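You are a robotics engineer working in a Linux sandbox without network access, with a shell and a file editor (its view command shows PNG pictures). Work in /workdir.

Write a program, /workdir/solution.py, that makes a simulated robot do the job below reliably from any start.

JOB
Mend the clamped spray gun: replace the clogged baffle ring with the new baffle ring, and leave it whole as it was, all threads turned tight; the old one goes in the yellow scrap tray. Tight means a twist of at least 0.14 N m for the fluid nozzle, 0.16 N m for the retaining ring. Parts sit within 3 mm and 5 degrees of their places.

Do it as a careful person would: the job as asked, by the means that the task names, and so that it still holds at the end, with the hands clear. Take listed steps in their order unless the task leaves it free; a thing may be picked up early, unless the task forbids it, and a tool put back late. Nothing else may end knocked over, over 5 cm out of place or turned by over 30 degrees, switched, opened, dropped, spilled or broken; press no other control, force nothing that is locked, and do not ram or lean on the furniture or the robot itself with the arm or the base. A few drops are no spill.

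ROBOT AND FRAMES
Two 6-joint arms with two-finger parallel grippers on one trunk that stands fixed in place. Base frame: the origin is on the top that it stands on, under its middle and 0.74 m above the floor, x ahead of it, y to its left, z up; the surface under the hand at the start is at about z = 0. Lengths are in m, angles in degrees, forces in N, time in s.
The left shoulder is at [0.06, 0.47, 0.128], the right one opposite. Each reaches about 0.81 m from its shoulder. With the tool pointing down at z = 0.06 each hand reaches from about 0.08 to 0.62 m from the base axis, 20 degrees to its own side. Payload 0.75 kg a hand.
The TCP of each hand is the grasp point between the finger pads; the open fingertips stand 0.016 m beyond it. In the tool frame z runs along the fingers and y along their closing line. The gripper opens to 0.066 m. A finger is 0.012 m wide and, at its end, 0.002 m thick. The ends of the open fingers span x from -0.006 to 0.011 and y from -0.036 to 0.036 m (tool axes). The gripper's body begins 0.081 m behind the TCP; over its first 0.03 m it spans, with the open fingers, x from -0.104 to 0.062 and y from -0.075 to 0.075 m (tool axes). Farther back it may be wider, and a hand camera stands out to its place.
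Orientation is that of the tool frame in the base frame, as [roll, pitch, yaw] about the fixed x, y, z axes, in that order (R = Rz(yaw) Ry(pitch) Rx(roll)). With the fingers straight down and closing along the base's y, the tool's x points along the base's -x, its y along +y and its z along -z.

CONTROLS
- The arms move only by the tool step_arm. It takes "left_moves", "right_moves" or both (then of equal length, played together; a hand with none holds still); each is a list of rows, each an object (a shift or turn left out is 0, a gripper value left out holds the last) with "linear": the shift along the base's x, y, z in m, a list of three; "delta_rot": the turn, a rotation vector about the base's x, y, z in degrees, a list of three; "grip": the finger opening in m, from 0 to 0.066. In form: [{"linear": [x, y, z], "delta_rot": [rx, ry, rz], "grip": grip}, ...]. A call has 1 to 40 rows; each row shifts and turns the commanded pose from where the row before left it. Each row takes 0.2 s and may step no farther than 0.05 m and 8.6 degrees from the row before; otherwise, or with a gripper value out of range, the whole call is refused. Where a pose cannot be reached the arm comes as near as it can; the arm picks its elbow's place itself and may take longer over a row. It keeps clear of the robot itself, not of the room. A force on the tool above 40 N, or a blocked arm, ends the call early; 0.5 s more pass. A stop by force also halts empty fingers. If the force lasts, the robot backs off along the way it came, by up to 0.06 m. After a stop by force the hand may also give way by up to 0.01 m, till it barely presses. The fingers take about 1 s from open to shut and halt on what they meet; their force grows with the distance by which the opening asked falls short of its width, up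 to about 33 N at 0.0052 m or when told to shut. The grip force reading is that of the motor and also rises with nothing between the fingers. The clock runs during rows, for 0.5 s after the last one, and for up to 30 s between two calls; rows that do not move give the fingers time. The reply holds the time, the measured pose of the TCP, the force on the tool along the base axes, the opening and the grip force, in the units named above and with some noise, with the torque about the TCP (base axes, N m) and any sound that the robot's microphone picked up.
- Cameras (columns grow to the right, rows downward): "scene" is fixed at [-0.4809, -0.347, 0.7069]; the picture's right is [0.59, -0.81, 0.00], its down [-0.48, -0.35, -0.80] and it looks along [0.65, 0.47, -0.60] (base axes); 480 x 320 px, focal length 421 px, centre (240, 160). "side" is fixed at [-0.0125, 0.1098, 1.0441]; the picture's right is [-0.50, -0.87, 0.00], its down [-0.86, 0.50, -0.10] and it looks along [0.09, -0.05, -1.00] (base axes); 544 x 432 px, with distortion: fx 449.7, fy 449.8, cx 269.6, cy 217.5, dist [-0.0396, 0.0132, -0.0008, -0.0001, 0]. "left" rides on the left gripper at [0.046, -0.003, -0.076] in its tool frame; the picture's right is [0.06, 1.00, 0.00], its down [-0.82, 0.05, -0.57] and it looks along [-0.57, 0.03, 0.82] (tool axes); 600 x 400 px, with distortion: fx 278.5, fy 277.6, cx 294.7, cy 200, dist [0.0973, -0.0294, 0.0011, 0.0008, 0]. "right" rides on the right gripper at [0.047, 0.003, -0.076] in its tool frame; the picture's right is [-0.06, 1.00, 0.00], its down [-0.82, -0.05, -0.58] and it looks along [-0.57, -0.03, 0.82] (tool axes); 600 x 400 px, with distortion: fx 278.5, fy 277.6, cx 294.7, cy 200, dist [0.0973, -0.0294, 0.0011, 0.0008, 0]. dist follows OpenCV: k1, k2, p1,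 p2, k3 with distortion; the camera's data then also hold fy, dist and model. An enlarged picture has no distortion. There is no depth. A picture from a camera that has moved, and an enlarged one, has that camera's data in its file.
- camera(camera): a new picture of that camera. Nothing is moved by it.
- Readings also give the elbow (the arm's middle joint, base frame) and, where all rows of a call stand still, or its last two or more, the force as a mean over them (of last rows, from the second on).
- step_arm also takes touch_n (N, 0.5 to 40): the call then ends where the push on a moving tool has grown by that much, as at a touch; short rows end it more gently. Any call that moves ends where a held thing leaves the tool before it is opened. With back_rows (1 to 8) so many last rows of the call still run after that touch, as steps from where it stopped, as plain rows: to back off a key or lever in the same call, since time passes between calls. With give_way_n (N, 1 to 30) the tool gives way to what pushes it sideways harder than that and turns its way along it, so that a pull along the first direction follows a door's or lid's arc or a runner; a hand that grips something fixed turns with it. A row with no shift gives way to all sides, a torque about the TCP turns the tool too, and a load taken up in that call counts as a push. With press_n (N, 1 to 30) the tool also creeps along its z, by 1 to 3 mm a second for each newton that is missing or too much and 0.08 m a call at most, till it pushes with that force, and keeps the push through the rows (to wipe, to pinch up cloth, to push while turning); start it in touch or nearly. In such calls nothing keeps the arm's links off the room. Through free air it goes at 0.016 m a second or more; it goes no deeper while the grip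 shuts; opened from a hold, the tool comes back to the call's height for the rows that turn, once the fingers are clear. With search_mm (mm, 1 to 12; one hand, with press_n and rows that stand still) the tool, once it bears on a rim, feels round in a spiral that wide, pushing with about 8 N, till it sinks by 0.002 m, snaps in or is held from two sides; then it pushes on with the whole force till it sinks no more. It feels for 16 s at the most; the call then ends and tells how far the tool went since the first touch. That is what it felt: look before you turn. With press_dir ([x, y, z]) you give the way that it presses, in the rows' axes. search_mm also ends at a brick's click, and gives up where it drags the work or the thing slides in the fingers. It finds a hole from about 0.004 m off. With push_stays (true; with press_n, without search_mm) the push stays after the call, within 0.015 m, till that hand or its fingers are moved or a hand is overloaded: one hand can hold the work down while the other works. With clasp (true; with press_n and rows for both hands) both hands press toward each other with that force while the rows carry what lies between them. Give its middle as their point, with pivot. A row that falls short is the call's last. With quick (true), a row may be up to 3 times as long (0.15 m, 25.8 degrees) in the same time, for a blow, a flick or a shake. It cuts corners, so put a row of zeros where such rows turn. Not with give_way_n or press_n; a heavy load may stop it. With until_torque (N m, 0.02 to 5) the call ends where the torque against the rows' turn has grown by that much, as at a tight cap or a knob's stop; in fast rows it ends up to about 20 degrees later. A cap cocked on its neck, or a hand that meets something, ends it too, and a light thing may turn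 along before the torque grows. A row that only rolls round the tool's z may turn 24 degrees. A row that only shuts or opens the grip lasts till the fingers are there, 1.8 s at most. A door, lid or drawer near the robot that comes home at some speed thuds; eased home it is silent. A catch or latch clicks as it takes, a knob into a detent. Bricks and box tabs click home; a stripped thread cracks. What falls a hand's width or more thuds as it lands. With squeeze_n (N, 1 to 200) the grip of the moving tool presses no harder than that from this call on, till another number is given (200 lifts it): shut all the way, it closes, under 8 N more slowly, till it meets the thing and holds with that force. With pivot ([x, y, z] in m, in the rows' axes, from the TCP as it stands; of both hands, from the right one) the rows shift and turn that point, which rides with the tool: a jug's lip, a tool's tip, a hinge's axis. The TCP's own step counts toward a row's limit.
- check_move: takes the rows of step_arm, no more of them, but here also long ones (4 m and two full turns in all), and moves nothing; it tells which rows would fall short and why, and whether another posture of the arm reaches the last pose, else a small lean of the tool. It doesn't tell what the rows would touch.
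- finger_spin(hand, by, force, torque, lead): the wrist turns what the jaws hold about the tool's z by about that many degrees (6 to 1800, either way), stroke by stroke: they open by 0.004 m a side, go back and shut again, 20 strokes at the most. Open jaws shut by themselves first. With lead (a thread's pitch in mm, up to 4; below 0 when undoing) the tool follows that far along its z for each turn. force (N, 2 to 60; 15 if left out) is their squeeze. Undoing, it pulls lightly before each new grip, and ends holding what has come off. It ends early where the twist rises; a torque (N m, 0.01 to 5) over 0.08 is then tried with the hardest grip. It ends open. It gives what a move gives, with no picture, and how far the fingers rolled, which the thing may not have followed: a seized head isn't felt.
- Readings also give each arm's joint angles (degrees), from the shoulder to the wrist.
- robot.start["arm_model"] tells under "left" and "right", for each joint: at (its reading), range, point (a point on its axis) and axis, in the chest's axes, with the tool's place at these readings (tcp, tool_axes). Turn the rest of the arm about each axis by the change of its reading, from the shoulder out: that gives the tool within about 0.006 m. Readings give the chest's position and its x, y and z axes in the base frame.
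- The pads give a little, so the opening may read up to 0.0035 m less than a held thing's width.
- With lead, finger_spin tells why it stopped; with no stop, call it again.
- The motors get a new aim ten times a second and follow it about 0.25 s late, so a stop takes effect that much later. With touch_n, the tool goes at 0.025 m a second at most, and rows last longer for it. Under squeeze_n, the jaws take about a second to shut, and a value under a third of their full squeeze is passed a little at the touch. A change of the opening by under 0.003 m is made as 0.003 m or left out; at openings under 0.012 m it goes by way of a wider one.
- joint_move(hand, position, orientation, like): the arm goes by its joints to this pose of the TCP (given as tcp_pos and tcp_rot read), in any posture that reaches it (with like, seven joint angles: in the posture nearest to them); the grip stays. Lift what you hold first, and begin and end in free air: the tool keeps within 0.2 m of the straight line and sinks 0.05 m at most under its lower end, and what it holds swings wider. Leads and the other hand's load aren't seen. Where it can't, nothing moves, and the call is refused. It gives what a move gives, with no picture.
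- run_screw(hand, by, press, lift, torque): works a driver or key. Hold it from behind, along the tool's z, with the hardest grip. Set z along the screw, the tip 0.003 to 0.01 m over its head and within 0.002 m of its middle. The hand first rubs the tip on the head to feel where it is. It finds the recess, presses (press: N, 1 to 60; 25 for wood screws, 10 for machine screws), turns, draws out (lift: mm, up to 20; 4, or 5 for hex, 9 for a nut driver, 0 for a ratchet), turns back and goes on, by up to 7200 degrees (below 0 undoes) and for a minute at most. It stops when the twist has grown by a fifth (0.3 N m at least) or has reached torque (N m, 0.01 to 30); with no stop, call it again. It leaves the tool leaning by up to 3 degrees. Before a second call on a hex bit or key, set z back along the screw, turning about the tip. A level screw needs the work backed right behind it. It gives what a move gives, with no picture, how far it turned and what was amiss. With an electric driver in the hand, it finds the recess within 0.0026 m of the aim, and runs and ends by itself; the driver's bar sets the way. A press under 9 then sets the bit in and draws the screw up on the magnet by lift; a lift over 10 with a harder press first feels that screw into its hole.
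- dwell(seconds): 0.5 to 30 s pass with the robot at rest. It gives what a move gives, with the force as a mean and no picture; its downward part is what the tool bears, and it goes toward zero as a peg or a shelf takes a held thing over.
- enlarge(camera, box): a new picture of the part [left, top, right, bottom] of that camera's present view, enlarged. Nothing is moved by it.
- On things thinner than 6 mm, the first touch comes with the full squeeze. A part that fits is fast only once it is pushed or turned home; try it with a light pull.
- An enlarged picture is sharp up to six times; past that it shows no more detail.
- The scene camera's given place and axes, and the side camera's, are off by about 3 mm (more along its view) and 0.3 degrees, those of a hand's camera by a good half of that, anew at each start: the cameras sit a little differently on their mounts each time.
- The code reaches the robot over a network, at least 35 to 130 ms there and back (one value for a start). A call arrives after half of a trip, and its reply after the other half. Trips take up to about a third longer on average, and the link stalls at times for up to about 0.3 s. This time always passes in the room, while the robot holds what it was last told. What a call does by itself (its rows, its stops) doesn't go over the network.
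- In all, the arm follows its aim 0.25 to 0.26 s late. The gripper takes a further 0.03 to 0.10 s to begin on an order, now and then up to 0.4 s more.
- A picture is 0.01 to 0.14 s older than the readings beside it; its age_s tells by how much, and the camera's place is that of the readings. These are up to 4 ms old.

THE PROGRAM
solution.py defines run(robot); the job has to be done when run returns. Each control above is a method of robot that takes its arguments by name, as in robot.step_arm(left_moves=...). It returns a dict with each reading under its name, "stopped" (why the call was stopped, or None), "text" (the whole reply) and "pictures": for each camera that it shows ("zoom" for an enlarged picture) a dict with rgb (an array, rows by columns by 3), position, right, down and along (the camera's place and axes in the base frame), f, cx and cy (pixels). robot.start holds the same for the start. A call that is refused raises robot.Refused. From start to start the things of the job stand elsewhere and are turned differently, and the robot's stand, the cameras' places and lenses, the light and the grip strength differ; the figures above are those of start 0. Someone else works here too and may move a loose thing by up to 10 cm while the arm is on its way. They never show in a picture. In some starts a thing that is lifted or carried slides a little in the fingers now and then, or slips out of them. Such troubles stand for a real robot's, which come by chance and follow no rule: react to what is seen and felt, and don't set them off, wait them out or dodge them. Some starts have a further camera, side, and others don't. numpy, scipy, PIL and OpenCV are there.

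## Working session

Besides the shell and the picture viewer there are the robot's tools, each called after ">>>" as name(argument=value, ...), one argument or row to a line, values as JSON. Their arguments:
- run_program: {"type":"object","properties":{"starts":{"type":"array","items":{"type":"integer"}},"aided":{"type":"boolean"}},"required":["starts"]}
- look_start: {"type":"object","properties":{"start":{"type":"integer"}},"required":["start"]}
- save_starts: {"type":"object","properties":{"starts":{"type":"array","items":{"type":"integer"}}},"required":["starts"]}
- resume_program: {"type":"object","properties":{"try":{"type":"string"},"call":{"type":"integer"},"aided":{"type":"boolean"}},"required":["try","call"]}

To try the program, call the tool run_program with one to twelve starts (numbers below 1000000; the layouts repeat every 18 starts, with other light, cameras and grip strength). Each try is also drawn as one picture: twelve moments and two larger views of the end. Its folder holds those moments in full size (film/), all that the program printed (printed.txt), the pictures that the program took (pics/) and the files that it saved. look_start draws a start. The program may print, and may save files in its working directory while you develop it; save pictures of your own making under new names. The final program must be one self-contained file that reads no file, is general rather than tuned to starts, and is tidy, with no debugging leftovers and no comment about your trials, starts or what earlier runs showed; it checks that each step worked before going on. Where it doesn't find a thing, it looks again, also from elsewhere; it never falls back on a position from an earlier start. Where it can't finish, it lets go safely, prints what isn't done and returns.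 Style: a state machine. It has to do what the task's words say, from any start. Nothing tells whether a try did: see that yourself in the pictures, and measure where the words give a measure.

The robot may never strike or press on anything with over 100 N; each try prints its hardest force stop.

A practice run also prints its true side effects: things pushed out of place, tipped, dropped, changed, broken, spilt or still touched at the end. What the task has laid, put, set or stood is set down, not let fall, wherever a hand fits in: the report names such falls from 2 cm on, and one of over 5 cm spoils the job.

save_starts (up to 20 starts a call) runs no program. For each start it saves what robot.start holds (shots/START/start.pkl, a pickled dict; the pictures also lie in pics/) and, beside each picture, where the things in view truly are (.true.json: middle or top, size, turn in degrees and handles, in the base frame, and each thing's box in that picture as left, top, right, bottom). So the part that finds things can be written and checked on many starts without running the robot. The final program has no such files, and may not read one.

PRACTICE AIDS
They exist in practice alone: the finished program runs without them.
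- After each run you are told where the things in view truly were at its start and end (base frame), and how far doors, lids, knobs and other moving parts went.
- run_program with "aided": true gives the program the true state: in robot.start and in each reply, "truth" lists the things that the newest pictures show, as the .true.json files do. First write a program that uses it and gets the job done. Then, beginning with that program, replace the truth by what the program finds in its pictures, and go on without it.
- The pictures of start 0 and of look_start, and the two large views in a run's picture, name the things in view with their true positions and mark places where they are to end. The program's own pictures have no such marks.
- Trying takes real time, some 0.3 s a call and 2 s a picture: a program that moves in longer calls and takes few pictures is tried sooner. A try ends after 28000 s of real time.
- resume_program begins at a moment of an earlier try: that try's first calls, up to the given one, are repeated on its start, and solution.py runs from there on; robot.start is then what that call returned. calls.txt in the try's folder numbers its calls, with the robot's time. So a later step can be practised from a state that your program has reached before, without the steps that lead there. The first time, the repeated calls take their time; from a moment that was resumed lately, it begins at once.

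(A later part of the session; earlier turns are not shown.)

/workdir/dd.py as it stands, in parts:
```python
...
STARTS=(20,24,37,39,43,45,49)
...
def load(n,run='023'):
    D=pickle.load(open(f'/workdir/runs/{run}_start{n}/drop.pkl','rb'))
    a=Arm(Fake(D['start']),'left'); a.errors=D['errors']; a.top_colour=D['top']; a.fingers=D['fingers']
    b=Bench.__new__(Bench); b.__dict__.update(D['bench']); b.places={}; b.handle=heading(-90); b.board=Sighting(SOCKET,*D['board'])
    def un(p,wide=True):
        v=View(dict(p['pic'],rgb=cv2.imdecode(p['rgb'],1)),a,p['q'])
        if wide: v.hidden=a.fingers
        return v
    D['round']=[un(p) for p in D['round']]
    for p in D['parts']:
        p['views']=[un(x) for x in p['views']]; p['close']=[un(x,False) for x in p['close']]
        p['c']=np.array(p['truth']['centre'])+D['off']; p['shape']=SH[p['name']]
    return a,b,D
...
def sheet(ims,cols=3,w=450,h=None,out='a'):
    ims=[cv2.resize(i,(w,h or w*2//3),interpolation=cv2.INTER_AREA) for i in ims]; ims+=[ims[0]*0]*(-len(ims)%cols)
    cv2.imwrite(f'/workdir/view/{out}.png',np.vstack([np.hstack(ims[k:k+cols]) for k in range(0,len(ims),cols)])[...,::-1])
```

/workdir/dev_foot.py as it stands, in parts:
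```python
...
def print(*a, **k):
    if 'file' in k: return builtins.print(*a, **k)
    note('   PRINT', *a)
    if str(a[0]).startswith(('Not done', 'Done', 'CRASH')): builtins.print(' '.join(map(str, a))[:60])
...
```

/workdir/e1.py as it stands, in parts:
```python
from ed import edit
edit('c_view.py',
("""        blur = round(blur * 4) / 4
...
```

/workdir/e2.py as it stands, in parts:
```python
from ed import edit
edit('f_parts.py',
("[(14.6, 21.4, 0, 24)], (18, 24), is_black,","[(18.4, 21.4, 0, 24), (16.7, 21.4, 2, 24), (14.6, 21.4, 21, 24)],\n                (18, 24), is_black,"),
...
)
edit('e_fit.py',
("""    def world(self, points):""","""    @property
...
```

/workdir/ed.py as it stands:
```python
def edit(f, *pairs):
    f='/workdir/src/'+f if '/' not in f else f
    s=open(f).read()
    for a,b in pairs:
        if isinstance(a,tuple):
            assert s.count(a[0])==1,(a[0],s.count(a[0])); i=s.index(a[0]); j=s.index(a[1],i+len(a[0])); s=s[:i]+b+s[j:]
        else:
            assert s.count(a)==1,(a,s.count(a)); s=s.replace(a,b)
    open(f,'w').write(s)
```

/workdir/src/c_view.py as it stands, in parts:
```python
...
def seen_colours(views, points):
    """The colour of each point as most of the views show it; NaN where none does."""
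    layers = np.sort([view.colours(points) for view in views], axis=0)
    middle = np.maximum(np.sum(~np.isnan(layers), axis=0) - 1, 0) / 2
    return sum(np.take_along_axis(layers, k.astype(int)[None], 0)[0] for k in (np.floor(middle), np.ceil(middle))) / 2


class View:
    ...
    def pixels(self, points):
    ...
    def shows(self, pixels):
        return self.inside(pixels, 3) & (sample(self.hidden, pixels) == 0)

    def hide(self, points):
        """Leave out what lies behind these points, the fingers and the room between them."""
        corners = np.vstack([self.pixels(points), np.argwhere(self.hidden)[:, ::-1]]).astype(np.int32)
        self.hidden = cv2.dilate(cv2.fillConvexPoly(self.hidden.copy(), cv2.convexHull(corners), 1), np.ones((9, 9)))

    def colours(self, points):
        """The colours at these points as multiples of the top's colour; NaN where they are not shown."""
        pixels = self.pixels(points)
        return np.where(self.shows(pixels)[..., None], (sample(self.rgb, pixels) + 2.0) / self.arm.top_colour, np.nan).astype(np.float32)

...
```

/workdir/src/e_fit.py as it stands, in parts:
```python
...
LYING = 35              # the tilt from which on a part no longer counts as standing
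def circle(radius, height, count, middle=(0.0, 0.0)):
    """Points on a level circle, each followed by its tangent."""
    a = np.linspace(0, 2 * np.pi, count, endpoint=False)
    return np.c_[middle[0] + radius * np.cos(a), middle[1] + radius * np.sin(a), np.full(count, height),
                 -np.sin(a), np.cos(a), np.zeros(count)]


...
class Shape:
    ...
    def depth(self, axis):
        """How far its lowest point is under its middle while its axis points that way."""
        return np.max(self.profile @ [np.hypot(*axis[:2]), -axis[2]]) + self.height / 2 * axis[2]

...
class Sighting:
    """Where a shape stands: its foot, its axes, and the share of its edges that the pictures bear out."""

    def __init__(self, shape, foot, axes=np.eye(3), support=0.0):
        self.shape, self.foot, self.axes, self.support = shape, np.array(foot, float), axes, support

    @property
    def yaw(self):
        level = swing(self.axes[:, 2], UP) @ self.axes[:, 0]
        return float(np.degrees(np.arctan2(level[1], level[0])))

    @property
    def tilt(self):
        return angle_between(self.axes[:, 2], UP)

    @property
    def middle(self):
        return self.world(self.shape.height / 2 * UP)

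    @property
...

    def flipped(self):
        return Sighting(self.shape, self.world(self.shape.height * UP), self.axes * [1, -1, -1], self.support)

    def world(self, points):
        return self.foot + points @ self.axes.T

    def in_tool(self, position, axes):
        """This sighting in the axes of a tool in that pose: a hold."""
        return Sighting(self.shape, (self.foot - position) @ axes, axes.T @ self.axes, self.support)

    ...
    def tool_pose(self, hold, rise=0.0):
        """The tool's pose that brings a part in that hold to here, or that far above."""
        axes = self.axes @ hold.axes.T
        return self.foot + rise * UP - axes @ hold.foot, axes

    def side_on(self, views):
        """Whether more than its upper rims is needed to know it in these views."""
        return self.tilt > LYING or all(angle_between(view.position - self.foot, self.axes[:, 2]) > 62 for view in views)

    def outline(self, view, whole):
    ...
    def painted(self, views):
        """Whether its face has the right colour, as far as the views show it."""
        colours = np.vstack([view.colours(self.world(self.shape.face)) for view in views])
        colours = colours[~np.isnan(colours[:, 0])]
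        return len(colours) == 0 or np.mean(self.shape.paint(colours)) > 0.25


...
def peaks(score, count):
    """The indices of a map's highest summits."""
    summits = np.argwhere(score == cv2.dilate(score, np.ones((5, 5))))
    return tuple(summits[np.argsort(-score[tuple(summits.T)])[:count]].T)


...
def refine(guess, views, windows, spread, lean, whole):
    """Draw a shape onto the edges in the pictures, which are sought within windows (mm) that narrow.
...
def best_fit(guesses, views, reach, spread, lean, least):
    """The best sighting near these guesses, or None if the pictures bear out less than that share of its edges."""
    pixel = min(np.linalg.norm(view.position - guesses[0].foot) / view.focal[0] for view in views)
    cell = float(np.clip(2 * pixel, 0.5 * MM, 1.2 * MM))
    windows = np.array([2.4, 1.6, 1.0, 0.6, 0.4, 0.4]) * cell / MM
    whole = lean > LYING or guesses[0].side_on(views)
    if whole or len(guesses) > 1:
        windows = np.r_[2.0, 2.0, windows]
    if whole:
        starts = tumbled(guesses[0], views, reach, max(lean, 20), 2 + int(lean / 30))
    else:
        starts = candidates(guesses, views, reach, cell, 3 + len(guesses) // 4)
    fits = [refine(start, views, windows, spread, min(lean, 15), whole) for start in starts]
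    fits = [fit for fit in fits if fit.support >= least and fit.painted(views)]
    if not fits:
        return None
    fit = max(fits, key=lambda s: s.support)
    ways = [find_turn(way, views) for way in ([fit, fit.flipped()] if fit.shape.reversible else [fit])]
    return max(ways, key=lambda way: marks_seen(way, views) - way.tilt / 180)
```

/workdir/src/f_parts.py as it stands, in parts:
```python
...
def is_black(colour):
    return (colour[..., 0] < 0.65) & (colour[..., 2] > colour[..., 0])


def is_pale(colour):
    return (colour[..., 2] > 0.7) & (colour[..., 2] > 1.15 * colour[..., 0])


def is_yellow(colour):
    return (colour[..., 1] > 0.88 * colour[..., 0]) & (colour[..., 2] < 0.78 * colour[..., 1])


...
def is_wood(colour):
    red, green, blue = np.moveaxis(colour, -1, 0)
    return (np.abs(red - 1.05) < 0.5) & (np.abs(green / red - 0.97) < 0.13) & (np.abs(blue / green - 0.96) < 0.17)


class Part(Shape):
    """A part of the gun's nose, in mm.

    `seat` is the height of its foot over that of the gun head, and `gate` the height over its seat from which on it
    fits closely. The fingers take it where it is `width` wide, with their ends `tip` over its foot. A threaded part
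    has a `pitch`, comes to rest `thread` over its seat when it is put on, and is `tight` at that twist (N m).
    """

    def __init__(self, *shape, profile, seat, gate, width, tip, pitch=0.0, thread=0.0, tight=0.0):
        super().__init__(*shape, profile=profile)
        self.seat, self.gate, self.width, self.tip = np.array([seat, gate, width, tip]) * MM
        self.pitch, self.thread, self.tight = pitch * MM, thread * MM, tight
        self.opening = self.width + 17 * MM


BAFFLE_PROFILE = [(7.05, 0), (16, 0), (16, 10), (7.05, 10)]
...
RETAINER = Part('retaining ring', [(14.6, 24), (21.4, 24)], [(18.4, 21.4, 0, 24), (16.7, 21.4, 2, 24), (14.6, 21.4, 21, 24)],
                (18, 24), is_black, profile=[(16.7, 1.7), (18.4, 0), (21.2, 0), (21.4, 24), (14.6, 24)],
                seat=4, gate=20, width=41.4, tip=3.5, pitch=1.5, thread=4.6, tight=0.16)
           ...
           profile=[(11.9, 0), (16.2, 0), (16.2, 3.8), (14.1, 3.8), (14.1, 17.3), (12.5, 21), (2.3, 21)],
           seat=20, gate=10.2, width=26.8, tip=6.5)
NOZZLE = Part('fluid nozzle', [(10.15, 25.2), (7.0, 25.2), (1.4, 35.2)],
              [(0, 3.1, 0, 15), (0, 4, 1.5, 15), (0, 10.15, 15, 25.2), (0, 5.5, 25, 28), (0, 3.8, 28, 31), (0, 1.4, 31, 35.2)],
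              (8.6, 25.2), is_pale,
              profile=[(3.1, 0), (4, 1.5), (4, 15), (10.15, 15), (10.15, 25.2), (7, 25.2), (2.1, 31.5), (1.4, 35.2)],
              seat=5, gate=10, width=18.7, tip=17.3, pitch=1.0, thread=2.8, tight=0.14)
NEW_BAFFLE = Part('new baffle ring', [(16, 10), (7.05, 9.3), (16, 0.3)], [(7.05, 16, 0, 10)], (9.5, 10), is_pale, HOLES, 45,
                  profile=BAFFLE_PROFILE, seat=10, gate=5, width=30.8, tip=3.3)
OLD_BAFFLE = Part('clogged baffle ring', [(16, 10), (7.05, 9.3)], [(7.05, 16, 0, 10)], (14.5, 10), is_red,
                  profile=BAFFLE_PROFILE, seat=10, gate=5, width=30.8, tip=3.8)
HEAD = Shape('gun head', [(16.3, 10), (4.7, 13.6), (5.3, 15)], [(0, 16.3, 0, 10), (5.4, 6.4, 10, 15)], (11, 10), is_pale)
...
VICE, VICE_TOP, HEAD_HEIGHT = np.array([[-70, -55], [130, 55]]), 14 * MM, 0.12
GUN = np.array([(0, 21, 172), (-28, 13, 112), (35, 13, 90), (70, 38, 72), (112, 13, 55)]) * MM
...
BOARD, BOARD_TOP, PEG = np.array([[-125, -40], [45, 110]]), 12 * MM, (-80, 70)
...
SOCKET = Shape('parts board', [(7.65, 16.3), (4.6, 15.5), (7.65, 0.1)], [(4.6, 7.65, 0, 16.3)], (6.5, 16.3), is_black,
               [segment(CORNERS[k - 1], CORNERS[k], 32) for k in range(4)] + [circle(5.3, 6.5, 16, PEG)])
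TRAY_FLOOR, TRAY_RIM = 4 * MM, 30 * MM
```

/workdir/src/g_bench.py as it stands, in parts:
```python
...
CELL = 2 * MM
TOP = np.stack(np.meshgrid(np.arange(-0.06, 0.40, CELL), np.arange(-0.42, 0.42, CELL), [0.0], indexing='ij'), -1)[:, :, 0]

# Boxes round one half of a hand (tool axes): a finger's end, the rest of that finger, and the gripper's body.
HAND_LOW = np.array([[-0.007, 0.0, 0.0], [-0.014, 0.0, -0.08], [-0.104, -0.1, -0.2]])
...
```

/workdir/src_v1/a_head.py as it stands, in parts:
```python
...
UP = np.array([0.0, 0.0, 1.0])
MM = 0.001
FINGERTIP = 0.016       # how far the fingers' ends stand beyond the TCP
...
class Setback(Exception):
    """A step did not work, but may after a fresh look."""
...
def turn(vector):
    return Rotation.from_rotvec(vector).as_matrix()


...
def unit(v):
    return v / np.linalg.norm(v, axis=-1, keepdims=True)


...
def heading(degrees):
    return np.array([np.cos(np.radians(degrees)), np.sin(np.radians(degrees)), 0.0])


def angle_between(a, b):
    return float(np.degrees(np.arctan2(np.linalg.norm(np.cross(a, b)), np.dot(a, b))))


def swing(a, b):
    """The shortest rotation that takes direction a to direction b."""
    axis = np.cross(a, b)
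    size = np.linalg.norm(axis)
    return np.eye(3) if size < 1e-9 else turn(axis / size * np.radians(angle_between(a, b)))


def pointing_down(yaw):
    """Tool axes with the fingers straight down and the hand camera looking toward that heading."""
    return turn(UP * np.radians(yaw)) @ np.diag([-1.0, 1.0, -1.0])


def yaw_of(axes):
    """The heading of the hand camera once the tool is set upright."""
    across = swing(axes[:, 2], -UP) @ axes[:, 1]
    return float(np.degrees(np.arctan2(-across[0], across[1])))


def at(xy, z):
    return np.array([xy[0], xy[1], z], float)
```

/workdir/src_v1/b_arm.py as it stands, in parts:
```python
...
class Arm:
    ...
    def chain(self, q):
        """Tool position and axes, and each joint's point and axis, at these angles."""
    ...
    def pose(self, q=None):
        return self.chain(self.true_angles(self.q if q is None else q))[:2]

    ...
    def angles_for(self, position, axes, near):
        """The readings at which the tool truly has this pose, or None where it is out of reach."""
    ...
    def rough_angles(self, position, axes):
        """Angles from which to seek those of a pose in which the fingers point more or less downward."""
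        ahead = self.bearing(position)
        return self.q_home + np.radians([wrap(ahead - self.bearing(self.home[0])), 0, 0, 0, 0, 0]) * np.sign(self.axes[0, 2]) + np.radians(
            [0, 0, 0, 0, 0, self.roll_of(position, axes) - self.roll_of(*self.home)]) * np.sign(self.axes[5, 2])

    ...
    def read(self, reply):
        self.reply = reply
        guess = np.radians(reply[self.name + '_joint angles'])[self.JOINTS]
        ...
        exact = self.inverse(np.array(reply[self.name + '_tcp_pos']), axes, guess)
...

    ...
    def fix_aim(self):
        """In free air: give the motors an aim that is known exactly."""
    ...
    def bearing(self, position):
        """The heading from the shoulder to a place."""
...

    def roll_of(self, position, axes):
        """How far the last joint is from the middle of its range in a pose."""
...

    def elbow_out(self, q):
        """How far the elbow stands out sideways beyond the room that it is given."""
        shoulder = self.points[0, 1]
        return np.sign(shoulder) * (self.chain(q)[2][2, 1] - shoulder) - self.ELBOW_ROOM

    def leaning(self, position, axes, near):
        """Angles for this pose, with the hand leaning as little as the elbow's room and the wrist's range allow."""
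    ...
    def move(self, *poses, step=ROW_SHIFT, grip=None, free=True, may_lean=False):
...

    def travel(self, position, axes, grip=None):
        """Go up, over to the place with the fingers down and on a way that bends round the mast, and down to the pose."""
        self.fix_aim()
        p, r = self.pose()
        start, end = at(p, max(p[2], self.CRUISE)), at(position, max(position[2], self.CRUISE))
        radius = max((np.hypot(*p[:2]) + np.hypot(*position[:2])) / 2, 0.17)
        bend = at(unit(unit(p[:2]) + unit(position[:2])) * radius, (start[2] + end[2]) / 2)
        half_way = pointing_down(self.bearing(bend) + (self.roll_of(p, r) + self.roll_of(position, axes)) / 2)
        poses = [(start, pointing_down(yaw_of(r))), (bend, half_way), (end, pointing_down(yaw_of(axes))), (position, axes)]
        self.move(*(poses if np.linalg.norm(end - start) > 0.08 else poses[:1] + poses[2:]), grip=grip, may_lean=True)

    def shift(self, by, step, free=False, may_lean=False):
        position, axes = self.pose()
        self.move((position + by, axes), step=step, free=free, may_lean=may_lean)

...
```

```bash
cd /workdir; cat > e3.py <<'E'
from ed import edit
edit('b_arm.py',
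(("        self.fix_aim()\n        p, r = self.pose()\n        start, end","    def shift"),'''        self.fix_aim()
        p, r = self.pose()
        start, end = at(p, max(p[2], self.CRUISE)), at(position, max(position[2], self.CRUISE))
        radius = max((np.hypot(*p[:2]) + np.hypot(*position[:2])) / 2, 0.17)
        bend = at(unit(unit(p[:2]) + unit(position[:2])) * radius, (start[2] + end[2]) / 2)
        half_way = pointing_down(self.bearing(bend) + (self.roll_of(p, r) + self.roll_of(position, axes)) / 2)
        poses = [(start, r), (start, pointing_down(yaw_of(r))), (bend, half_way), (end, pointing_down(yaw_of(axes))), (end, axes)]
        if np.linalg.norm(end - start) < 0.08:
            del poses[2]
        self.move(*poses, (position, axes), grip=grip, may_lean=True)

'''),
("""    def elbow_out(self, q):""","""    def play(self, q):
        \"\"\"How many degrees the joints are from their limits, and the wrist from being stretched straight.\"\"\"
        return np.degrees(min(np.abs(self.limits - q[:, None]).min(), q[4]))

    def elbow_out(self, q):"""),
)
edit('e_fit.py',
("    fits = [fit for fit in fits if fit.support >= least and fit.painted(views)]","    fits = [fit for fit in fits if fit.support >= least * (0.7 if whole else 1) and fit.painted(views)]"),
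("""        \"\"\"Whether more than its upper rims is needed to know it in these views.\"\"\"
        return self.tilt > LYING or all(angle_between(view.position - self.foot, self.axes[:, 2]) > 62 for view in views)
""","""        \"\"\"Whether more than its upper rims is needed to know it in these views.\"\"\"
        return len(self.shape.profile) > 0 and all(angle_between(view.position - self.foot, self.axes[:, 2]) > 58 for view in views)
"""),
("    whole = lean > LYING or guesses[0].side_on(views)","    whole = max(lean, guesses[0].tilt) > LYING or guesses[0].side_on(views)"),
("""    def flipped(self):""","""    @property
    def slant(self):
        \"\"\"Of a hold: the angle between the fingers and the part's axis.\"\"\"
        return 180 - self.tilt

    def flipped(self):"""),
)
edit('f_parts.py',
("""    has a `pitch`, comes to rest `thread` over its seat when it is put on, and is `tight` at that twist (N m).
""","""    has a `pitch`, comes to rest `thread` over its seat when it is put on, and is `tight` at that twist (N m).
    `tilts` are those in which it can be let go on a level place; from a slight one it rocks upright.
"""),
("profile, seat, gate, width, tip, pitch","profile, tilts, seat, gate, width, tip, pitch"),
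("        self.opening = self.width + 17 * MM\n",'''        self.opening, self.tilts = self.width + 17 * MM, tilts

    def fingertips(self, axes):
        """Where the fingers' ends go to take the part, if the tool has these axes in the part's own."""
        across = axes[:, 2] * [1, 1, 0]
        slant = np.linalg.norm(across)
        height = self.tip + max(0.0, 7 * MM * slant - 2 * MM)
        if axes[2, 2] > 0:
            band = self.body[(self.body[:, 2] < self.tip) & (self.tip < self.body[:, 3])]
            height = band[band[:, 1].argmax(), 2:].sum() - height
        return height * UP + 4.5 * MM * slant * across
'''),
("                seat=4,","                tilts=(0, 20, 98), seat=4,"),
("           seat=20,","           tilts=(0, 20, 99), seat=20,"),
("              seat=5,","              tilts=(68, 131), seat=5,"),
("profile=BAFFLE_PROFILE, seat=10, gate=5, width=30.8, tip=3.3","profile=BAFFLE_PROFILE, tilts=(0, 25, 93), seat=10, gate=5, width=30.8, tip=3.3"),
("profile=BAFFLE_PROFILE, seat=10, gate=5, width=30.8, tip=3.8","profile=BAFFLE_PROFILE, tilts=(0, 25, 93), seat=10, gate=5, width=30.8, tip=3.8"),
)
s=open('/workdir/src/g_bench.py').read()
s=s[:s.index('# Boxes round one half')]+'''# Boxes round one half of a hand (tool axes): a finger's end, the rest of that finger, the camera and the gripper's body.
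HAND_LOW = np.array([[-0.007, 0.0, 0.0], [-0.014, 0.0, -0.08], [0.02, -0.1, -0.1], [-0.104, -0.1, -0.2]])
HAND_HIGH = np.array([[0.008, 0.004, 0.016], [0.018, 0.016, 0.0], [0.066, 0.03, -0.072], [0.062, 0.075, -0.079]])
FOREARM = 0.04          # its radius
PAST_LOAD = 0.024       # where, along the tool's x, the camera sees past what the hand holds
MOST_LEAN = 52          # of a hand that works on the top


def nearest_views(views, point, count=6):
    shown = [view for view in views if view.shows(view.pixels(point[None]))[0]]
    return sorted(shown, key=lambda view: np.linalg.norm(view.position - point))[:count]


def column(foot, radius, height, margin):
    """Obstacle points on the wall of an upright cylinder, each with the margin to keep from it."""
    points = np.vstack([circle(radius, z, 8 + int(500 * radius))[:, :3] for z in np.linspace(0, height, 2 + int(height / 0.015))])
    return np.c_[foot + points, np.full(len(points), margin)]


def outside(points, origin, way, box):
    """How far these points are outside a level box (two corners, in mm along and across a way); below zero within it."""
    local = (points - origin) @ np.array([way, np.cross(UP, way)]).T
    return np.maximum(box[0] * MM - local, local - box[1] * MM).max(-1)


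def find_tray(views):
    """The corners of the yellow tray's floor, or None."""
    yellow = is_yellow(seen_colours(views, TOP + TRAY_RIM / 2 * UP)).astype(np.uint8)
    patches = cv2.findContours(cv2.morphologyEx(yellow, cv2.MORPH_OPEN, np.ones((2, 2))), cv2.RETR_EXTERNAL, cv2.CHAIN_APPROX_SIMPLE)[0]
    if not patches:
        return None
    box = cv2.minAreaRect(max(patches, key=lambda patch: cv2.contourArea(cv2.convexHull(patch))))
    corners = TOP[0, 0] + np.c_[cv2.boxPoints(box)[:, ::-1] * CELL, np.full(4, TRAY_FLOOR)]
    return corners if 0.09 < min(box[1]) * CELL < 0.17 else None


class Bench:
    """What is known of the things on the top.

    `nose` is the foot of the gun head, `handle` the way from there to the gun's handle, and `places` holds the last
    sighting of each part that is off the gun.
    """

    def __init__(self, left_views, right_views, cloud):
        ring = best_fit([Sighting(RETAINER, [0.17, 0.0, HEAD_HEIGHT + RETAINER.seat])], left_views, 0.13, 0.005, 1, 0.25)
        if ring is None:
            raise Setback('the spray gun was not found')
        self.nose = ring.foot - RETAINER.seat * UP
        dark = TOP[is_black(seen_colours(left_views, TOP + VICE_TOP * UP))]
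        self.handle = max(map(heading, range(0, 360, 2)), key=lambda way: np.sum(outside(dark, self.nose, way, VICE) < 0))
        self.places, self.board, self.tray, self.colours = {}, None, find_tray(right_views), np.full(TOP.shape, np.nan)
        self.update(left_views)
        tall = cloud[(cloud[:, 2] > 0.03) & (cloud[:, 2] < 0.4) & (self.off_board(cloud) > 0.025) & (self.off_vice(cloud) > 0)]
        company = np.sum(np.linalg.norm(tall[:, None] - tall, axis=-1) < 0.025, axis=1)
        self.tall = tall[company > 4]
        for middle in self.leads(NEW_BAFFLE, left_views, self.board.foot):
            guess = Sighting(NEW_BAFFLE, at(middle, self.level(middle)))
            ring = best_fit([guess], nearest_views(left_views, middle), 0.014, 0.003, 3, 0.5)
            if ring is not None and ring.tilt < 8:
                self.places[NEW_BAFFLE] = ring
                break

    def update(self, views):
        """Take in where the board lies and what covers the top, as far as these views show it."""
        if NOZZLE not in self.places and views[0].arm.name == 'left':
            self.board = best_fit([Sighting(SOCKET, [0.13, 0.24, BOARD_TOP])], views, 0.17, 0.001, 0.3, 0.4) or self.board
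        if self.board is None:
            raise Setback('the parts board was not found')
        colours = seen_colours(views, TOP + self.level(TOP)[..., None] * UP)
        self.colours = np.where(np.isnan(colours), self.colours, colours)

    # -- places

    def on_gun(self, sighting):
        return np.hypot(*(sighting.foot - self.nose)[:2]) < 0.045 and sighting.middle[2] > self.nose[2] - 0.02

    def on_axis(self, sighting):
        """Whether something stands upright on the gun's own axis."""
        return self.on_gun(sighting) and np.hypot(*(sighting.foot - self.nose)[:2]) < 0.012 and sighting.tilt < 5

    def follow_gun(self, sighting):
        """The vice can creep on the top, so each sighting of something on the gun tells anew where that is."""
        if self.on_axis(sighting):
            self.nose = at(sighting.foot, self.nose[2])

    def in_tray(self, sighting):
        return self.tray is not None and sighting.bottom < TRAY_RIM / 2 and cv2.pointPolygonTest(
            self.tray[:, :2].astype(np.float32), sighting.middle[:2].tolist(), False) > 0

    def possible(self, sighting):
        """Whether a part can lie so, sunk neither into the gun nor into the top."""
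        if self.on_gun(sighting) and np.hypot(*(sighting.middle - self.nose)[:2]) < 0.012:
            return sighting.middle[2] > self.nose[2] + sighting.shape.seat + sighting.shape.height / 2 - 5 * MM
        return sighting.bottom > -8 * MM

    def off_board(self, points):
        return outside(points, self.board.foot, heading(self.board.yaw), BOARD)

    def off_vice(self, points):
        return outside(points, self.nose, self.handle, VICE)

    def level(self, points, margin=0.0):
        """The height of what is under these points, or within a margin of that."""
        return np.maximum(BOARD_TOP * (self.off_board(points) < margin), VICE_TOP * (self.off_vice(points) < margin))

    def leads(self, part, views, near):
        """Where a part's middle may be, the likeliest first: in patches of its colour that stand out from their ground."""
        middles = TOP + (self.level(TOP)[..., None] + part.height / 2) * UP
        colours = seen_colours(views, middles)
        tones = np.clip(100 * np.sqrt(np.nan_to_num(colours, nan=1.0)), 0, 255).astype(np.uint8)
        novel = cv2.absdiff(tones, cv2.medianBlur(tones, 45)).max(-1) > 12
        paint = cv2.GaussianBlur((novel & part.paint(colours)).astype(np.float32), (0, 0), 0.6 * part.radius / CELL)
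        found = peaks(paint, 40)
        fixed = self.fixtures()
        room = (np.linalg.norm(middles[found][:, None, :2] - fixed[:, :2], axis=-1)).min(1)
        liking = paint[found] * np.clip(room / 0.02, 0, 1) / (1 + (np.linalg.norm((middles[found] - near)[:, :2], axis=1) / 0.2) ** 2)
        return [middles[found][k] for k in np.argsort(-liking)[:5] if liking[k] > 0.02]

    # -- room for the hand

    def fixtures(self, nose=True):
        """Points on the robot's mast and feet, the gun and other tall things, each with the margin to keep from it."""
        things = [column(np.zeros(3), 0.02, 0.45, 0.012), column(np.zeros(3), 0.055, 0.06, 0.005)]
        things += [column(at((0.06, side * 0.47), 0), 0.11, 0.1, 0.005) for side in (-1, 1)]
        things += [column(at(self.nose + along * self.handle, 0), radius, height, 0.003 if along else 0.01)
                   for along, radius, height in GUN if along or nose]
        return np.vstack(things + [np.c_[self.tall, np.full(len(self.tall), 0.01)]])

    def obstacles(self, part, near):
        """Points that a hand which works on this part has to keep off, each with its margin."""
        things = [self.fixtures(nose=not self.on_gun(Sighting(HEAD, near))), column(self.board.world(at(PEG, 0) * MM), 5.3 * MM, 6.5 * MM, 1 * MM)]
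        things += [column(at(s.middle, s.bottom), s.shape.radius, 2 * (s.middle[2] - s.bottom), 2 * MM)
                   for other, s in self.places.items() if other is not part]
        if np.linalg.norm((near - self.board.foot)[:2]) > 6 * MM:
            things.append(column(self.board.foot, SOCKET.radius, SOCKET.height, 1 * MM))
        if self.tray is not None:
            things += [np.c_[np.linspace(self.tray[k - 1], self.tray[k], 16) + TRAY_RIM * UP, np.full(16, 3 * MM)] for k in range(4)]
        points = np.vstack(things)
        return points[np.linalg.norm(points[:, :3] - near, axis=1) < 0.3]

    def clearance(self, obstacles, position, axes, opening):
        """How much room a hand in this pose has beyond the margins."""
        low, high = (box + np.outer([1, 1, 0, 0], [0, opening / 2, 0]) for box in (HAND_LOW, HAND_HIGH))
        local = (obstacles[:, :3] - position) @ axes
        local[:, 1] = np.abs(local[:, 1])
        gaps = np.maximum(low - local[:, None], local[:, None] - high)
        room = np.linalg.norm(np.maximum(gaps, 0), axis=-1) + np.minimum(gaps.max(-1), 0) - obstacles[:, 3:]
        ends = position + np.array([[x[k, 0], side * high[k, 1], high[k, 2]] for k in range(4) for x in (low, high) for side in (-1, 1)]) @ axes.T
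        over = ends[:, 2] - self.level(ends, 3 * MM)
        return min(room.min(initial=1.0), 5 * over[:4].min() - 3 * MM, 2 * over[4:].min() - 6 * MM)

    def rate(self, arm, obstacles, position, axes, opening):
        """How good a pose is to work in: up to 1 with ample room, below 0 where the hand or the arm may touch."""
        if abs(arm.roll_of(position, axes)) > 150 or angle_between(axes[:, 2], -UP) > MOST_LEAN:
            return -np.inf
        q = arm.angles_for(position, axes, arm.rough_angles(position, axes))
        if q is None:
            return -np.inf
        forearm = np.linspace(*arm.chain(q)[2][[2, 4]], 7)
        room = min(self.clearance(obstacles, position, axes, opening), 0.012,
                   np.linalg.norm(obstacles[:, None, :3] - forearm, axis=-1).min(initial=1.0) - FOREARM)
        return room / 0.012 - max(arm.elbow_out(q), 0) / 0.005 - max(20 - arm.play(q), 0) / 15 - abs(arm.roll_of(position, axes)) / 1000

    def grasp(self, arm, sighting):
        """The rating of the best pose in which to take a part across its width, and that pose.

        The fingers come along the part's axis, or slant from it about their closing line as little as will do.
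        """
        part, obstacles, best = sighting.shape, self.obstacles(sighting.shape, sighting.foot), (-np.inf, -np.inf, None, None)
        upright = swing(UP, sighting.axes[:, 2])
        first = np.degrees(np.arctan2(upright[1, 2], upright[0, 2])) * (sighting.tilt > 8)
        least = max(sighting.tilt - 45, 0)
        for slant in sorted(np.outer(np.arange(least, sighting.tilt + 45, 10), [-1, 1]).ravel(), key=abs):
            cost = min(abs(slant) - least, 24 + (abs(slant) - least) / 10) / 40
            if best[0] > 1 - cost:
                break
            for yaw in range(0, 360, 10 if slant or np.signbit(slant) else 360):
                axes = upright @ pointing_down(first + yaw) @ turn([0, np.radians(slant), 0])
                position = sighting.world(part.fingertips(sighting.axes.T @ axes)) - FINGERTIP * axes[:, 2]
                rating = self.rate(arm, obstacles, position, axes, part.opening)
                best = max(best, (rating - cost, rating, position, axes), key=lambda option: option[0])
        return best[1:]

    def settings(self, arm, hold, place, yaws, tilt=0.0):
        """Ratings and poses of a held part on a place: for each of these turns, with the fingers closing level."""
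        part, obstacles, rated = hold.shape, self.obstacles(hold.shape, place), []
        own = np.degrees(np.arctan2(*hold.axes[1, :2])) * (tilt > 0)
        poses = [turn(UP * np.radians(yaw)) @ turn([0, np.radians(side * tilt), 0]) @ turn(UP * np.radians(own))
                 for yaw in yaws for side in ((-1, 1) if tilt else (1,))]
        for axes in poses:
            target = Sighting(part, place + part.depth(axes[:, 2]) * UP - part.height / 2 * axes[:, 2], axes)
            position, axes = target.tool_pose(hold)
            rating = self.rate(arm, obstacles, position, axes, part.opening)
            if rating > -np.inf:
                rating += min(self.clearance(obstacles, position - axes @ [PAST_LOAD, 0, 0.08], axes, part.opening), 0) / 0.012
            rated.append((rating, target))
        return rated

    def free_spots(self, arm, part):
        """Bare, level places with room for a part, those on the board first."""
        bare = is_wood(self.colours) & (np.abs(self.off_board(TOP)) > 2 * MM)
        room = cv2.distanceTransform(np.pad(bare, 1).astype(np.uint8), cv2.DIST_L2, 5)[1:-1, 1:-1] * CELL
        spots = TOP[::6, ::6][room[::6, ::6] > max(part.radius, part.height / 2) + 6 * MM]
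        taken = [(s.middle, s.shape.radius) for other, s in self.places.items() if other is not part]
        for place, radius in taken + [(self.board.foot, NOZZLE.radius), (self.board.world(at(PEG, 0) * MM), 0.0)]:
            spots = spots[np.linalg.norm((spots - place)[:, :2], axis=1) > part.radius + radius + 0.022]
        reach = np.linalg.norm((spots - arm.points[0])[:, :2], axis=1)
        spots = spots[(reach > 0.215) & (reach < 0.5)]
        spots = spots + self.level(spots)[:, None] * UP
        return spots[np.argsort(np.linalg.norm(spots - self.board.world(at((-40, 0), 0) * MM), axis=1) - 2 * spots[:, 2])]

    def free_setting(self, arm, hold):
        """Where and how to lay a held part aside: upright if the hand can lean so far, else so that it can next time."""
        part = hold.shape
        for tilt in (tilt for tilt in part.tilts if abs(hold.slant - tilt) < MOST_LEAN - 6):
            for spot in self.free_spots(arm, part)[:60]:
                rated = sorted(self.settings(arm, hold, spot, range(0, 360, 20), tilt), key=lambda option: -option[0])
                for target in (target for rating, target in rated[:1 if tilt < LYING else 6] if rating > 0.5):
                    rating, _, axes = self.grasp(arm, target.at_rest())
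                    if rating > 0.6 and angle_between(-axes[:, 2], target.at_rest().axes[:, 2]) < max(tilt - 40, 5):
                        return target
        return None
'''
open('/workdir/src/g_bench.py','w').write(s)
edit('e_fit.py',("""    def flipped(self):""",'''    def at_rest(self):
        """How a part that is let go in this pose will lie."""
        if self.tilt > LYING:
            return self
        return Sighting(self.shape, at(self.middle, self.bottom), swing(self.axes[:, 2], UP) @ self.axes)

    def flipped(self):'''))
E
python3 e3.py; sed -i 's/b.places={}; b.handle=heading(-90); /b.places={}; b.handle=heading(-90); b.tray=None; b.tall=b.tall[outside(b.tall,b.nose,b.handle,VICE)>0]; /' dd.py
cat > t31.py <<'E'
from dd import *
for n in map(int,sys.argv[1:]):
    a,b,D=load(n)
    for p in D['parts']:
        if p['c'][2]<0: continue
        sh=p['shape']; L=b.leads(sh,p['views']+D['round'],p['p']); e=[int(1000*np.linalg.norm((m-p['c'])[:2])) for m in L]
        f=None; t=time.time()
        if p['close']: f=best_fit([Sighting(sh,p['c']-sh.height/2*UP)],p['close'],0.015,0.01,180,0.35)
        t1=time.time(); s=''
        if f:
            r,pos,ax=b.grasp(a,f)
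            if pos is not None:
                h=f.in_tool(pos,ax); s='grasp %.2f slant %.0f'%(r,h.slant); tg=b.free_setting(a,h); s+=' -> %s'%(tg and '%.0f'%tg.tilt)
                if sh is NOZZLE: s+=' socket %.2f'%max(x[0] for x in b.settings(a,h,b.board.foot,range(0,360,15)))
        print(n,p['name'][:5],p['truth']['tilt'],'leads',e,f and '%.0f %.2f'%(f.tilt,f.support),s,'%.0f+%.0fs'%(t1-t,time.time()-t1),flush=True)
E
export OMP_NUM_THREADS=1; python3 t31.py 20 24 37 39 > o1 2>&1 & python3 t31.py 43 45 49 > o2 2>&1; wait; cat o1 o2
```

```text
20 retai 30 leads [2, 111, 82, 240, 210] 30 0.72 grasp 0.99 slant 30 -> 20 6+3s
20 air c 0 leads [5, 290, 323, 378, 406] 0 0.69 grasp -0.78 slant 40 -> 0 3+1s
20 fluid 90 leads [60, 96, 144, 1, 97] 90 0.54 grasp -0.38 slant 65 -> 68 socket -inf 5+1s
20 clogg 90 leads [1, 249, 108, 203] 88 0.63 grasp 0.85 slant 93 -> 93 2+3s
24 retai 0 leads [1, 227, 148, 116, 197] 1 0.58 grasp 0.36 slant 10 -> 0 6+1s
24 air c 99 leads [5, 197, 170, 226, 305] None  0+0s
24 fluid 131 leads [135, 101, 164, 244, 76] 131 0.56 grasp 0.88 slant 126 -> None socket -inf 5+59s
24 clogg 180 leads [152, 10, 405, 94] None  0+0s
24 new b 153 leads [314, 7, 368, 217, 371] None  0+0s
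37 retai 21 leads [9, 94, 140, 297, 389] 7 0.48 grasp 0.88 slant 0 -> 0 3+0s
37 air c 98 leads [7, 338, 337, 339, 346] 96 0.37 grasp 0.86 slant 101 -> 99 6+1s
37 fluid 65 leads [77, 172, 170, 162, 169] None  0+0s
37 clogg 0 leads [2, 66, 287] 2 0.70 grasp 0.65 slant 0 -> 0 2+0s
37 new b 94 leads [243, 267, 242, 190, 206] 94 0.81 grasp 0.91 slant 49 -> 25 1+0s
39 retai 21 leads [8, 176, 141, 250, 360] 22 0.52 grasp 0.61 slant 0 -> 0 6+0s
39 air c 98 leads [0, 359, 339, 328, 445] 96 0.47 grasp -0.08 slant 51 -> 20 3+1s
39 fluid 131 leads [80, 204, 2, 166, 184] 140 0.38 grasp 0.98 slant 125 -> None socket -inf 5+26s
39 clogg 26 leads [7, 75, 335, 469, 241] 26 0.51 grasp 0.99 slant 40 -> 25 2+3s
39 new b 46 leads [3, 230, 190, 164, 206] 46 0.71 grasp 0.99 slant 1 -> 0 2+0s
43 retai 0 leads [6, 61, 142, 72, 196] 1 0.65 grasp 0.40 slant 0 -> 0 6+0s
43 air c 98 leads [5, 366, 414, 467, 503] 98 0.52 grasp -0.52 slant 93 -> 99 6+1s
43 fluid 0 leads [1, 103, 167, 122, 172] 0 0.71 grasp 0.99 slant 0 -> None socket 1.00 6+0s
43 clogg 0 leads [3, 141] None  0+0s
43 new b 180 leads [184, 3, 233, 118, 145] 180 0.88 grasp -0.42 slant 135 -> 93 2+1s
45 retai 0 leads [7, 138, 328, 172, 115] 1 0.64 grasp 0.92 slant 0 -> 0 6+0s
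45 air c 99 leads [9, 351, 372, 397, 451] 100 0.52 grasp 0.98 slant 95 -> 99 6+3s
45 fluid 65 leads [71, 59, 64, 190, 71] 16 0.29 grasp 0.36 slant 0 -> None socket 1.00 5+0s
45 clogg 180 leads [3, 62, 501] 1 0.67 grasp 0.60 slant 0 -> 0 3+0s
45 new b 180 leads [3, 166, 148, 94, 94] 179 0.82 grasp 0.90 slant 174 -> None 3+1s
49 retai 149 leads [3, 178, 264, 118, 228] 32 0.45 grasp 0.75 slant 60 -> 20 6+1s
49 air c 99 leads [4, 230, 237, 275, 351] None  0+0s
49 fluid 90 leads [137, 190, 119, 149, 121] 91 0.46 grasp -0.77 slant 46 -> 68 socket 0.90 3+1s
49 clogg 90 leads [3, 214] 85 0.42 grasp 0.45 slant 130 -> 93 1+1s
49 new b 0 leads [1, 178, 227, 249, 266] 1 0.80 grasp 0.65 slant 0 -> 0 3+0s
```

```bash
cd /workdir; cat > e4.py <<'E'
from ed import edit
edit('f_parts.py',
("tilts=(0, 20, 98)","tilts=(0, 20, 98, 180)"),
("tilts=(0, 20, 99)","tilts=(0, 20, 99)"),
("tilts=(68, 131)","tilts=(68, 131)"),
("tilts=(0, 25, 93), seat=10, gate=5, width=30.8, tip=3.3","tilts=(0, 25, 93, 180), seat=10, gate=5, width=30.8, tip=3.3"),
("tilts=(0, 25, 93), seat=10, gate=5, width=30.8, tip=3.8","tilts=(0, 25, 93, 180), seat=10, gate=5, width=30.8, tip=3.8"),
("    def fingertips(self, axes):",'''    def effort(self, slant):
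        """How much work it is to stand the part up from a hold with that slant: laying it down on the way, and leaning."""
        reached = [tilt for tilt in (0, *self.tilts) if tilt > slant - SETTING_LEAN] or self.tilts[-1:]
        stages = sum(LYING < tilt <= reached[0] for tilt in self.tilts)
        return 1.8 * stages + abs(slant - reached[0] * (stages > 0)) / 80

    def fingertips(self, axes):'''),
("class Part(Shape):","SETTING_LEAN = 46       # how far a hand can lean to set something down\n\n\nclass Part(Shape):"),
)
edit('e_fit.py',
("""    fits = [fit for fit in fits if fit.support >=""","""    if lean > 90:
        fits += [refine(fit.flipped(), views, windows, spread, 15, whole) for fit in sorted(fits, key=lambda s: s.support)[-2:]]
    fits = [fit for fit in fits if fit.support >="""))
edit('g_bench.py',
(("        part, obstacles, best = sighting.shape","    def settings"),'''        part, obstacles, best = sighting.shape, self.obstacles(sighting.shape, sighting.foot), (-np.inf, -np.inf, None, None)
        upright = swing(UP, sighting.axes[:, 2])
        first = np.degrees(np.arctan2(upright[1, 2], upright[0, 2])) * (sighting.tilt > 8)
        slants = [slant for slant in range(-175, 181, 5) if abs(abs(slant) - sighting.tilt) < MOST_LEAN and (slant % 10 == 0 or sighting.tilt > LYING)]
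        for cost, slant in sorted((part.effort(abs(slant)) + abs(abs(slant) - sighting.tilt) / 80, slant) for slant in slants):
            if best[0] > 0.97 - cost:
                break
            for yaw in range(0, 360, 10):
                axes = upright @ pointing_down(first + yaw) @ turn([0, np.radians(slant), 0])
                tips = sighting.world(part.fingertips(sighting.axes.T @ axes))
                corner = tips[2] - np.abs(axes[2, :2]) @ [8 * MM, part.opening / 2]
                position = tips - FINGERTIP * axes[:, 2] + np.clip(sighting.bottom + 2.5 * MM - corner, 0, 3 * MM) * UP
                rating = self.rate(arm, obstacles, position, axes, part.opening)
                best = max(best, (rating + 3 * min(rating, 0) - cost, rating, position, axes), key=lambda option: option[0])
        return best[1:]

'''),
("abs(hold.slant - tilt) < MOST_LEAN - 6","abs(hold.slant - tilt) < SETTING_LEAN"),
("""                    if rating > 0.6 and angle_between(-axes[:, 2], target.at_rest().axes[:, 2]) < max(tilt - 40, 5):
""","""                    if rating > 0.6 and part.effort(angle_between(-axes[:, 2], target.at_rest().axes[:, 2])) < max(part.effort(tilt) - 0.5, 0.1):
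"""),
(("        novel = cv2.absdiff","    # -- room for"),'''        ground = cv2.dilate(is_wood(colours).astype(np.uint8), np.ones((17, 17))) | (self.off_vice(TOP) < 0)
        novel = (cv2.absdiff(tones, cv2.medianBlur(tones, 45)).max(-1) > 10) & (ground > 0) & part.paint(colours)
        share = cv2.GaussianBlur(novel.astype(np.float32), (0, 0), 0.6 * part.radius / CELL)
        found = peaks(share, 40)
        known = np.vstack([self.fixtures()[:, :3], *(s.middle for s in self.places.values())])
        room = np.linalg.norm(middles[found][:, None, :2] - known[:, :2], axis=-1).min(1)
        liking = share[found] * np.clip(room / 0.02 - 0.3, 0, 1) / (1 + np.sum((middles[found] - near)[:, :2] ** 2, axis=1) / 0.2 ** 2)
        return [middles[found][k] for k in np.argsort(-liking)[:5] if liking[k] > 0.02]

'''))
E
python3 e4.py; python3 - <<'E'
import re
s=open('/workdir/t31.py').read()
s=s.replace("        sh=p['shape']; L=","        b.places={o['shape']:Sighting(o['shape'],o['c']-o['shape'].height/2*UP) for o in D['parts'] if o is not p}\n        sh=p['shape']; L=").replace("        f=None;","        b.places={}; f=None;")
s=s.replace("        if p['c'][2]<0: continue\n","        if p['c'][2]<0 or (p['truth']['tilt']<35 and p['name'][0]!='f') or p['name'][:2]=='cl': continue\n")
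open('/workdir/t31.py','w').write(s)
E
export OMP_NUM_THREADS=1; python3 t31.py 20 24 37 39 > o1 2>&1 & python3 t31.py 43 45 49 > o2 2>&1; wait; cat o1 o2
```

```text
20 fluid 90 leads [53, 94, 97, 1, 50] 90 0.54 grasp 0.39 slant 75 -> 68 socket -inf 6+1s
24 air c 99 leads [3, 207, 167, 169, 319] None  0+0s
24 fluid 131 leads [134, 90, 116, 238, 236] 131 0.56 grasp 0.38 slant 105 -> 68 socket -inf 6+1s
24 new b 153 leads [306, 7, 412, 306, 218] None  0+0s
37 air c 98 leads [7, 330, 348, 327, 401] 96 0.37 grasp 0.71 slant 100 -> 99 8+1s
37 fluid 65 leads [75, 160, 170, 202, 155] None  0+0s
37 new b 94 leads [242, 237, 125, 266, 225] 94 0.81 grasp 0.91 slant 60 -> 25 1+0s
39 air c 98 leads [0, 359, 326, 329, 413] 96 0.47 grasp 0.13 slant 45 -> 0 3+1s
39 fluid 131 leads [2, 186, 203, 166, 181] 140 0.38 grasp 0.98 slant 135 -> 131 socket -inf 6+1s
39 new b 46 leads [228, 3, 101, 211, 249] 46 0.71 grasp 1.00 slant 5 -> 0 3+0s
43 air c 98 leads [5, 353, 375, 419, 407] 98 0.52 grasp -0.52 slant 100 -> 99 7+2s
43 fluid 0 leads [3, 100, 208, 154, 336] 0 0.71 grasp 0.99 slant 0 -> None socket 1.00 6+0s
43 new b 180 leads [9, 153, 183, 167, 229] 180 0.88 grasp 0.34 slant 135 -> 93 2+1s
45 air c 99 leads [7, 352, 367, 379, 397] 100 0.52 grasp 0.98 slant 100 -> 99 7+1s
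45 fluid 65 leads [71, 25, 237, 63, 283] 16 0.29 grasp 0.36 slant 0 -> None socket 1.00 6+1s
45 new b 180 leads [3, 96, 94, 296, 92] 179 0.82 grasp 0.63 slant 135 -> 93 3+1s
49 retai 149 leads [9, 288, 105, 220, 197] 149 0.62 grasp 0.61 slant 120 -> 98 6+1s
49 air c 99 leads [4, 229, 224, 225, 226] None  0+0s
49 fluid 90 leads [1, 115, 36, 193, 273] 91 0.46 grasp -0.67 slant 45 -> 68 socket 0.90 3+1s
```

```bash
cd /workdir; cat > e5.py <<'E'
from ed import edit
edit('c_view.py',
(("    def hide(self","    def colours"),'''    def hide(self, pixels):
        """Leave out all that lies between these pixels."""
        hull = cv2.convexHull(pixels[pixels[:, 0] > -1e4].astype(np.int32).reshape(-1, 1, 2))
        if hull is not None:
            self.hidden = self.hidden | cv2.dilate(cv2.fillConvexPoly(0 * self.hidden, hull, 1), np.ones((9, 9)))

'''))
edit('g_bench.py',
(("    def fixtures(self","    def obstacles"),'''    def columns(self, nose=True):
        """Points on the robot's mast and feet and on the gun, each with the margin to keep from it."""
        things = [column(np.zeros(3), 0.02, 0.45, 0.012), column(np.zeros(3), 0.055, 0.06, 0.005)]
        things += [column(at((0.06, side * 0.47), 0), 0.11, 0.1, 0.005) for side in (-1, 1)]
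        return things + [column(at(self.nose + along * self.handle, 0), radius, height, 0.003 if along else 0.01)
                         for along, radius, height in GUN if along or nose]

    def past_columns(self, view):
        """The view without what the robot and the gun hide of the top."""
        for points in self.columns():
            view.hide(view.pixels(points[points[:, 2] < view.position[2] - 0.05, :3]))
        return view

'''),
("[self.fixtures(nose=not self.on_gun(Sighting(HEAD, near))), column(","self.columns(nose=not self.on_gun(Sighting(HEAD, near)))\n        things += [np.c_[self.tall, np.full(len(self.tall), 0.01)], column("),
("        known = np.vstack([self.fixtures()[:, :3], *(s.middle for s in self.places.values())])","        known = np.vstack([self.tall, *(s.middle for s in self.places.values())])"),
("        colours = seen_colours(views, middles)\n","        colours = seen_colours([self.past_columns(view) for view in views], middles)\n"),
)
E
python3 e5.py; cat > t32.py <<'E'
from dd import *
ims=[]
for n in STARTS:
    a,b,D=load(n); o=''
    for p in D['parts']:
        if p['c'][2]<0: continue
        b.places={o['shape']:Sighting(o['shape'],o['c']-o['shape'].height/2*UP) for o in D['parts'] if o is not p}
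        vs=p['views']+D['round']; L=b.leads(p['shape'],vs,p['p']); e=[int(1000*np.linalg.norm((m-p['c'])[:2])) for m in L]; o+=' %s %s'%(p['name'][:3],[k for k,x in enumerate(e) if x<26][:1])
        if p['shape'] is NOZZLE:
            c=seen_colours(vs,TOP+(b.level(TOP)[...,None]+0.0176)*UP); im=np.nan_to_num(np.clip(c*130,0,255)).astype(np.uint8); im[is_pale(c),1]//=2
            for m,col in [(p['c'],(0,255,0))]+[(m,(255,0,0)) for m in L]:
                q=(m-TOP[0,0])/CELL; cv2.circle(im,(int(q[1]),int(q[0])),12,col)
            ims.append(im[::-1,::-1][30:, 30:280])
    print(n,o)
sheet(ims,4,375,300)
E
python3 t32.py
```

```text
20  ret [0] air [0] flu [] clo [0]
24  ret [0] air [0] flu [] clo [1] new []
37  ret [2] air [0] flu [] clo [0] new []
39  ret [2] air [0] flu [1] clo [0] new [3]
43  ret [0] air [0] flu [0] clo [0] new [0]
45  ret [1] air [0] flu [4] clo [0] new [0]
49  ret [1] air [0] flu [4] clo [0] new [0]
```

View /workdir/view/a.png

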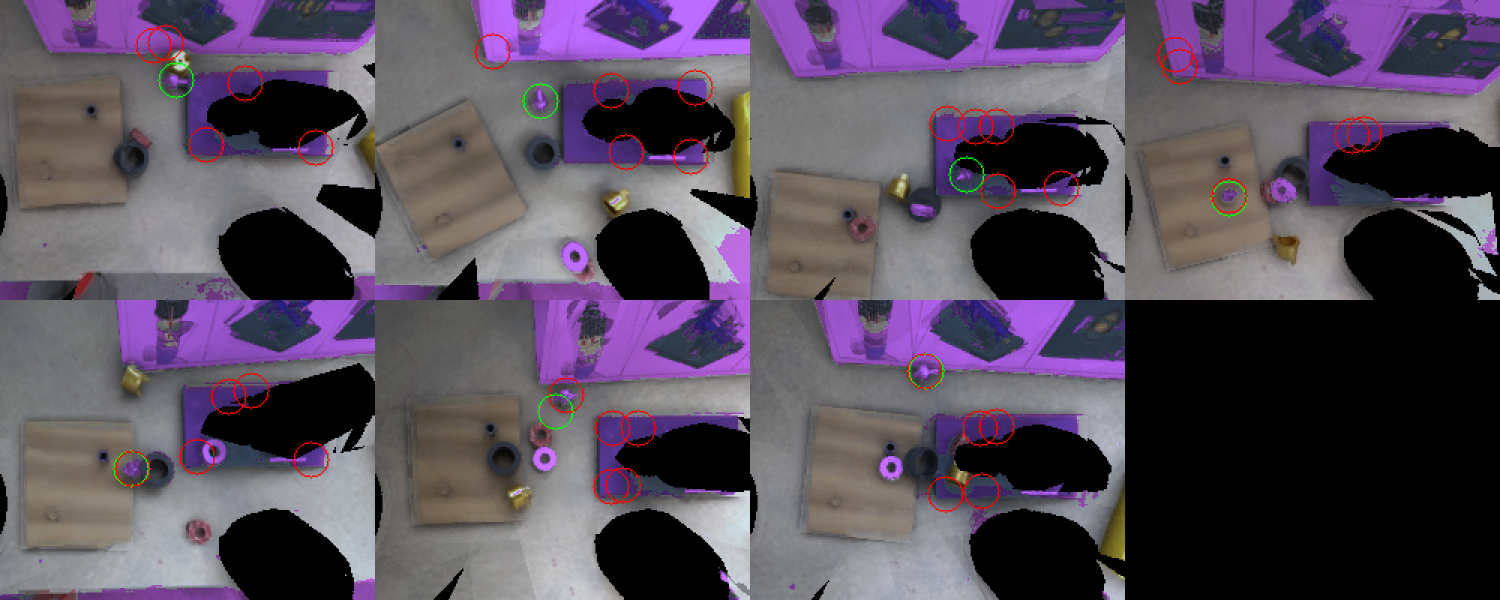

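```bash
cd /workdir; cat > e6.py <<'E'
from ed import edit
edit('g_bench.py',
(("        tones = np.clip(100","        share = cv2"),'''        plate = np.nanmedian(np.vstack([self.colours[self.off_vice(TOP) < 0], np.ones(3)]), axis=0)
        covered = ~np.where(self.off_vice(TOP) < 3 * MM, np.abs(np.log(colours / plate)).max(-1) < 0.3, is_wood(colours))
        large = cv2.morphologyEx(covered.astype(np.uint8), cv2.MORPH_OPEN, np.ones((27, 27)))
        novel = covered & part.paint(colours) & (cv2.dilate(large, np.ones((5, 5))) == 0)
'''))
E
python3 e6.py; python3 t32.py
```

```text
20  ret [0] air [0] flu [0] clo [1]
24  ret [0] air [0] flu [0] clo [1] new [4]
37  ret [0] air [0] flu [2] clo [0] new []
39  ret [0] air [0] flu [0] clo [0] new [1]
43  ret [0] air [0] flu [0] clo [0] new [0]
45  ret [0] air [0] flu [0] clo [0] new [0]
49  ret [0] air [0] flu [0] clo [0] new [0]
```

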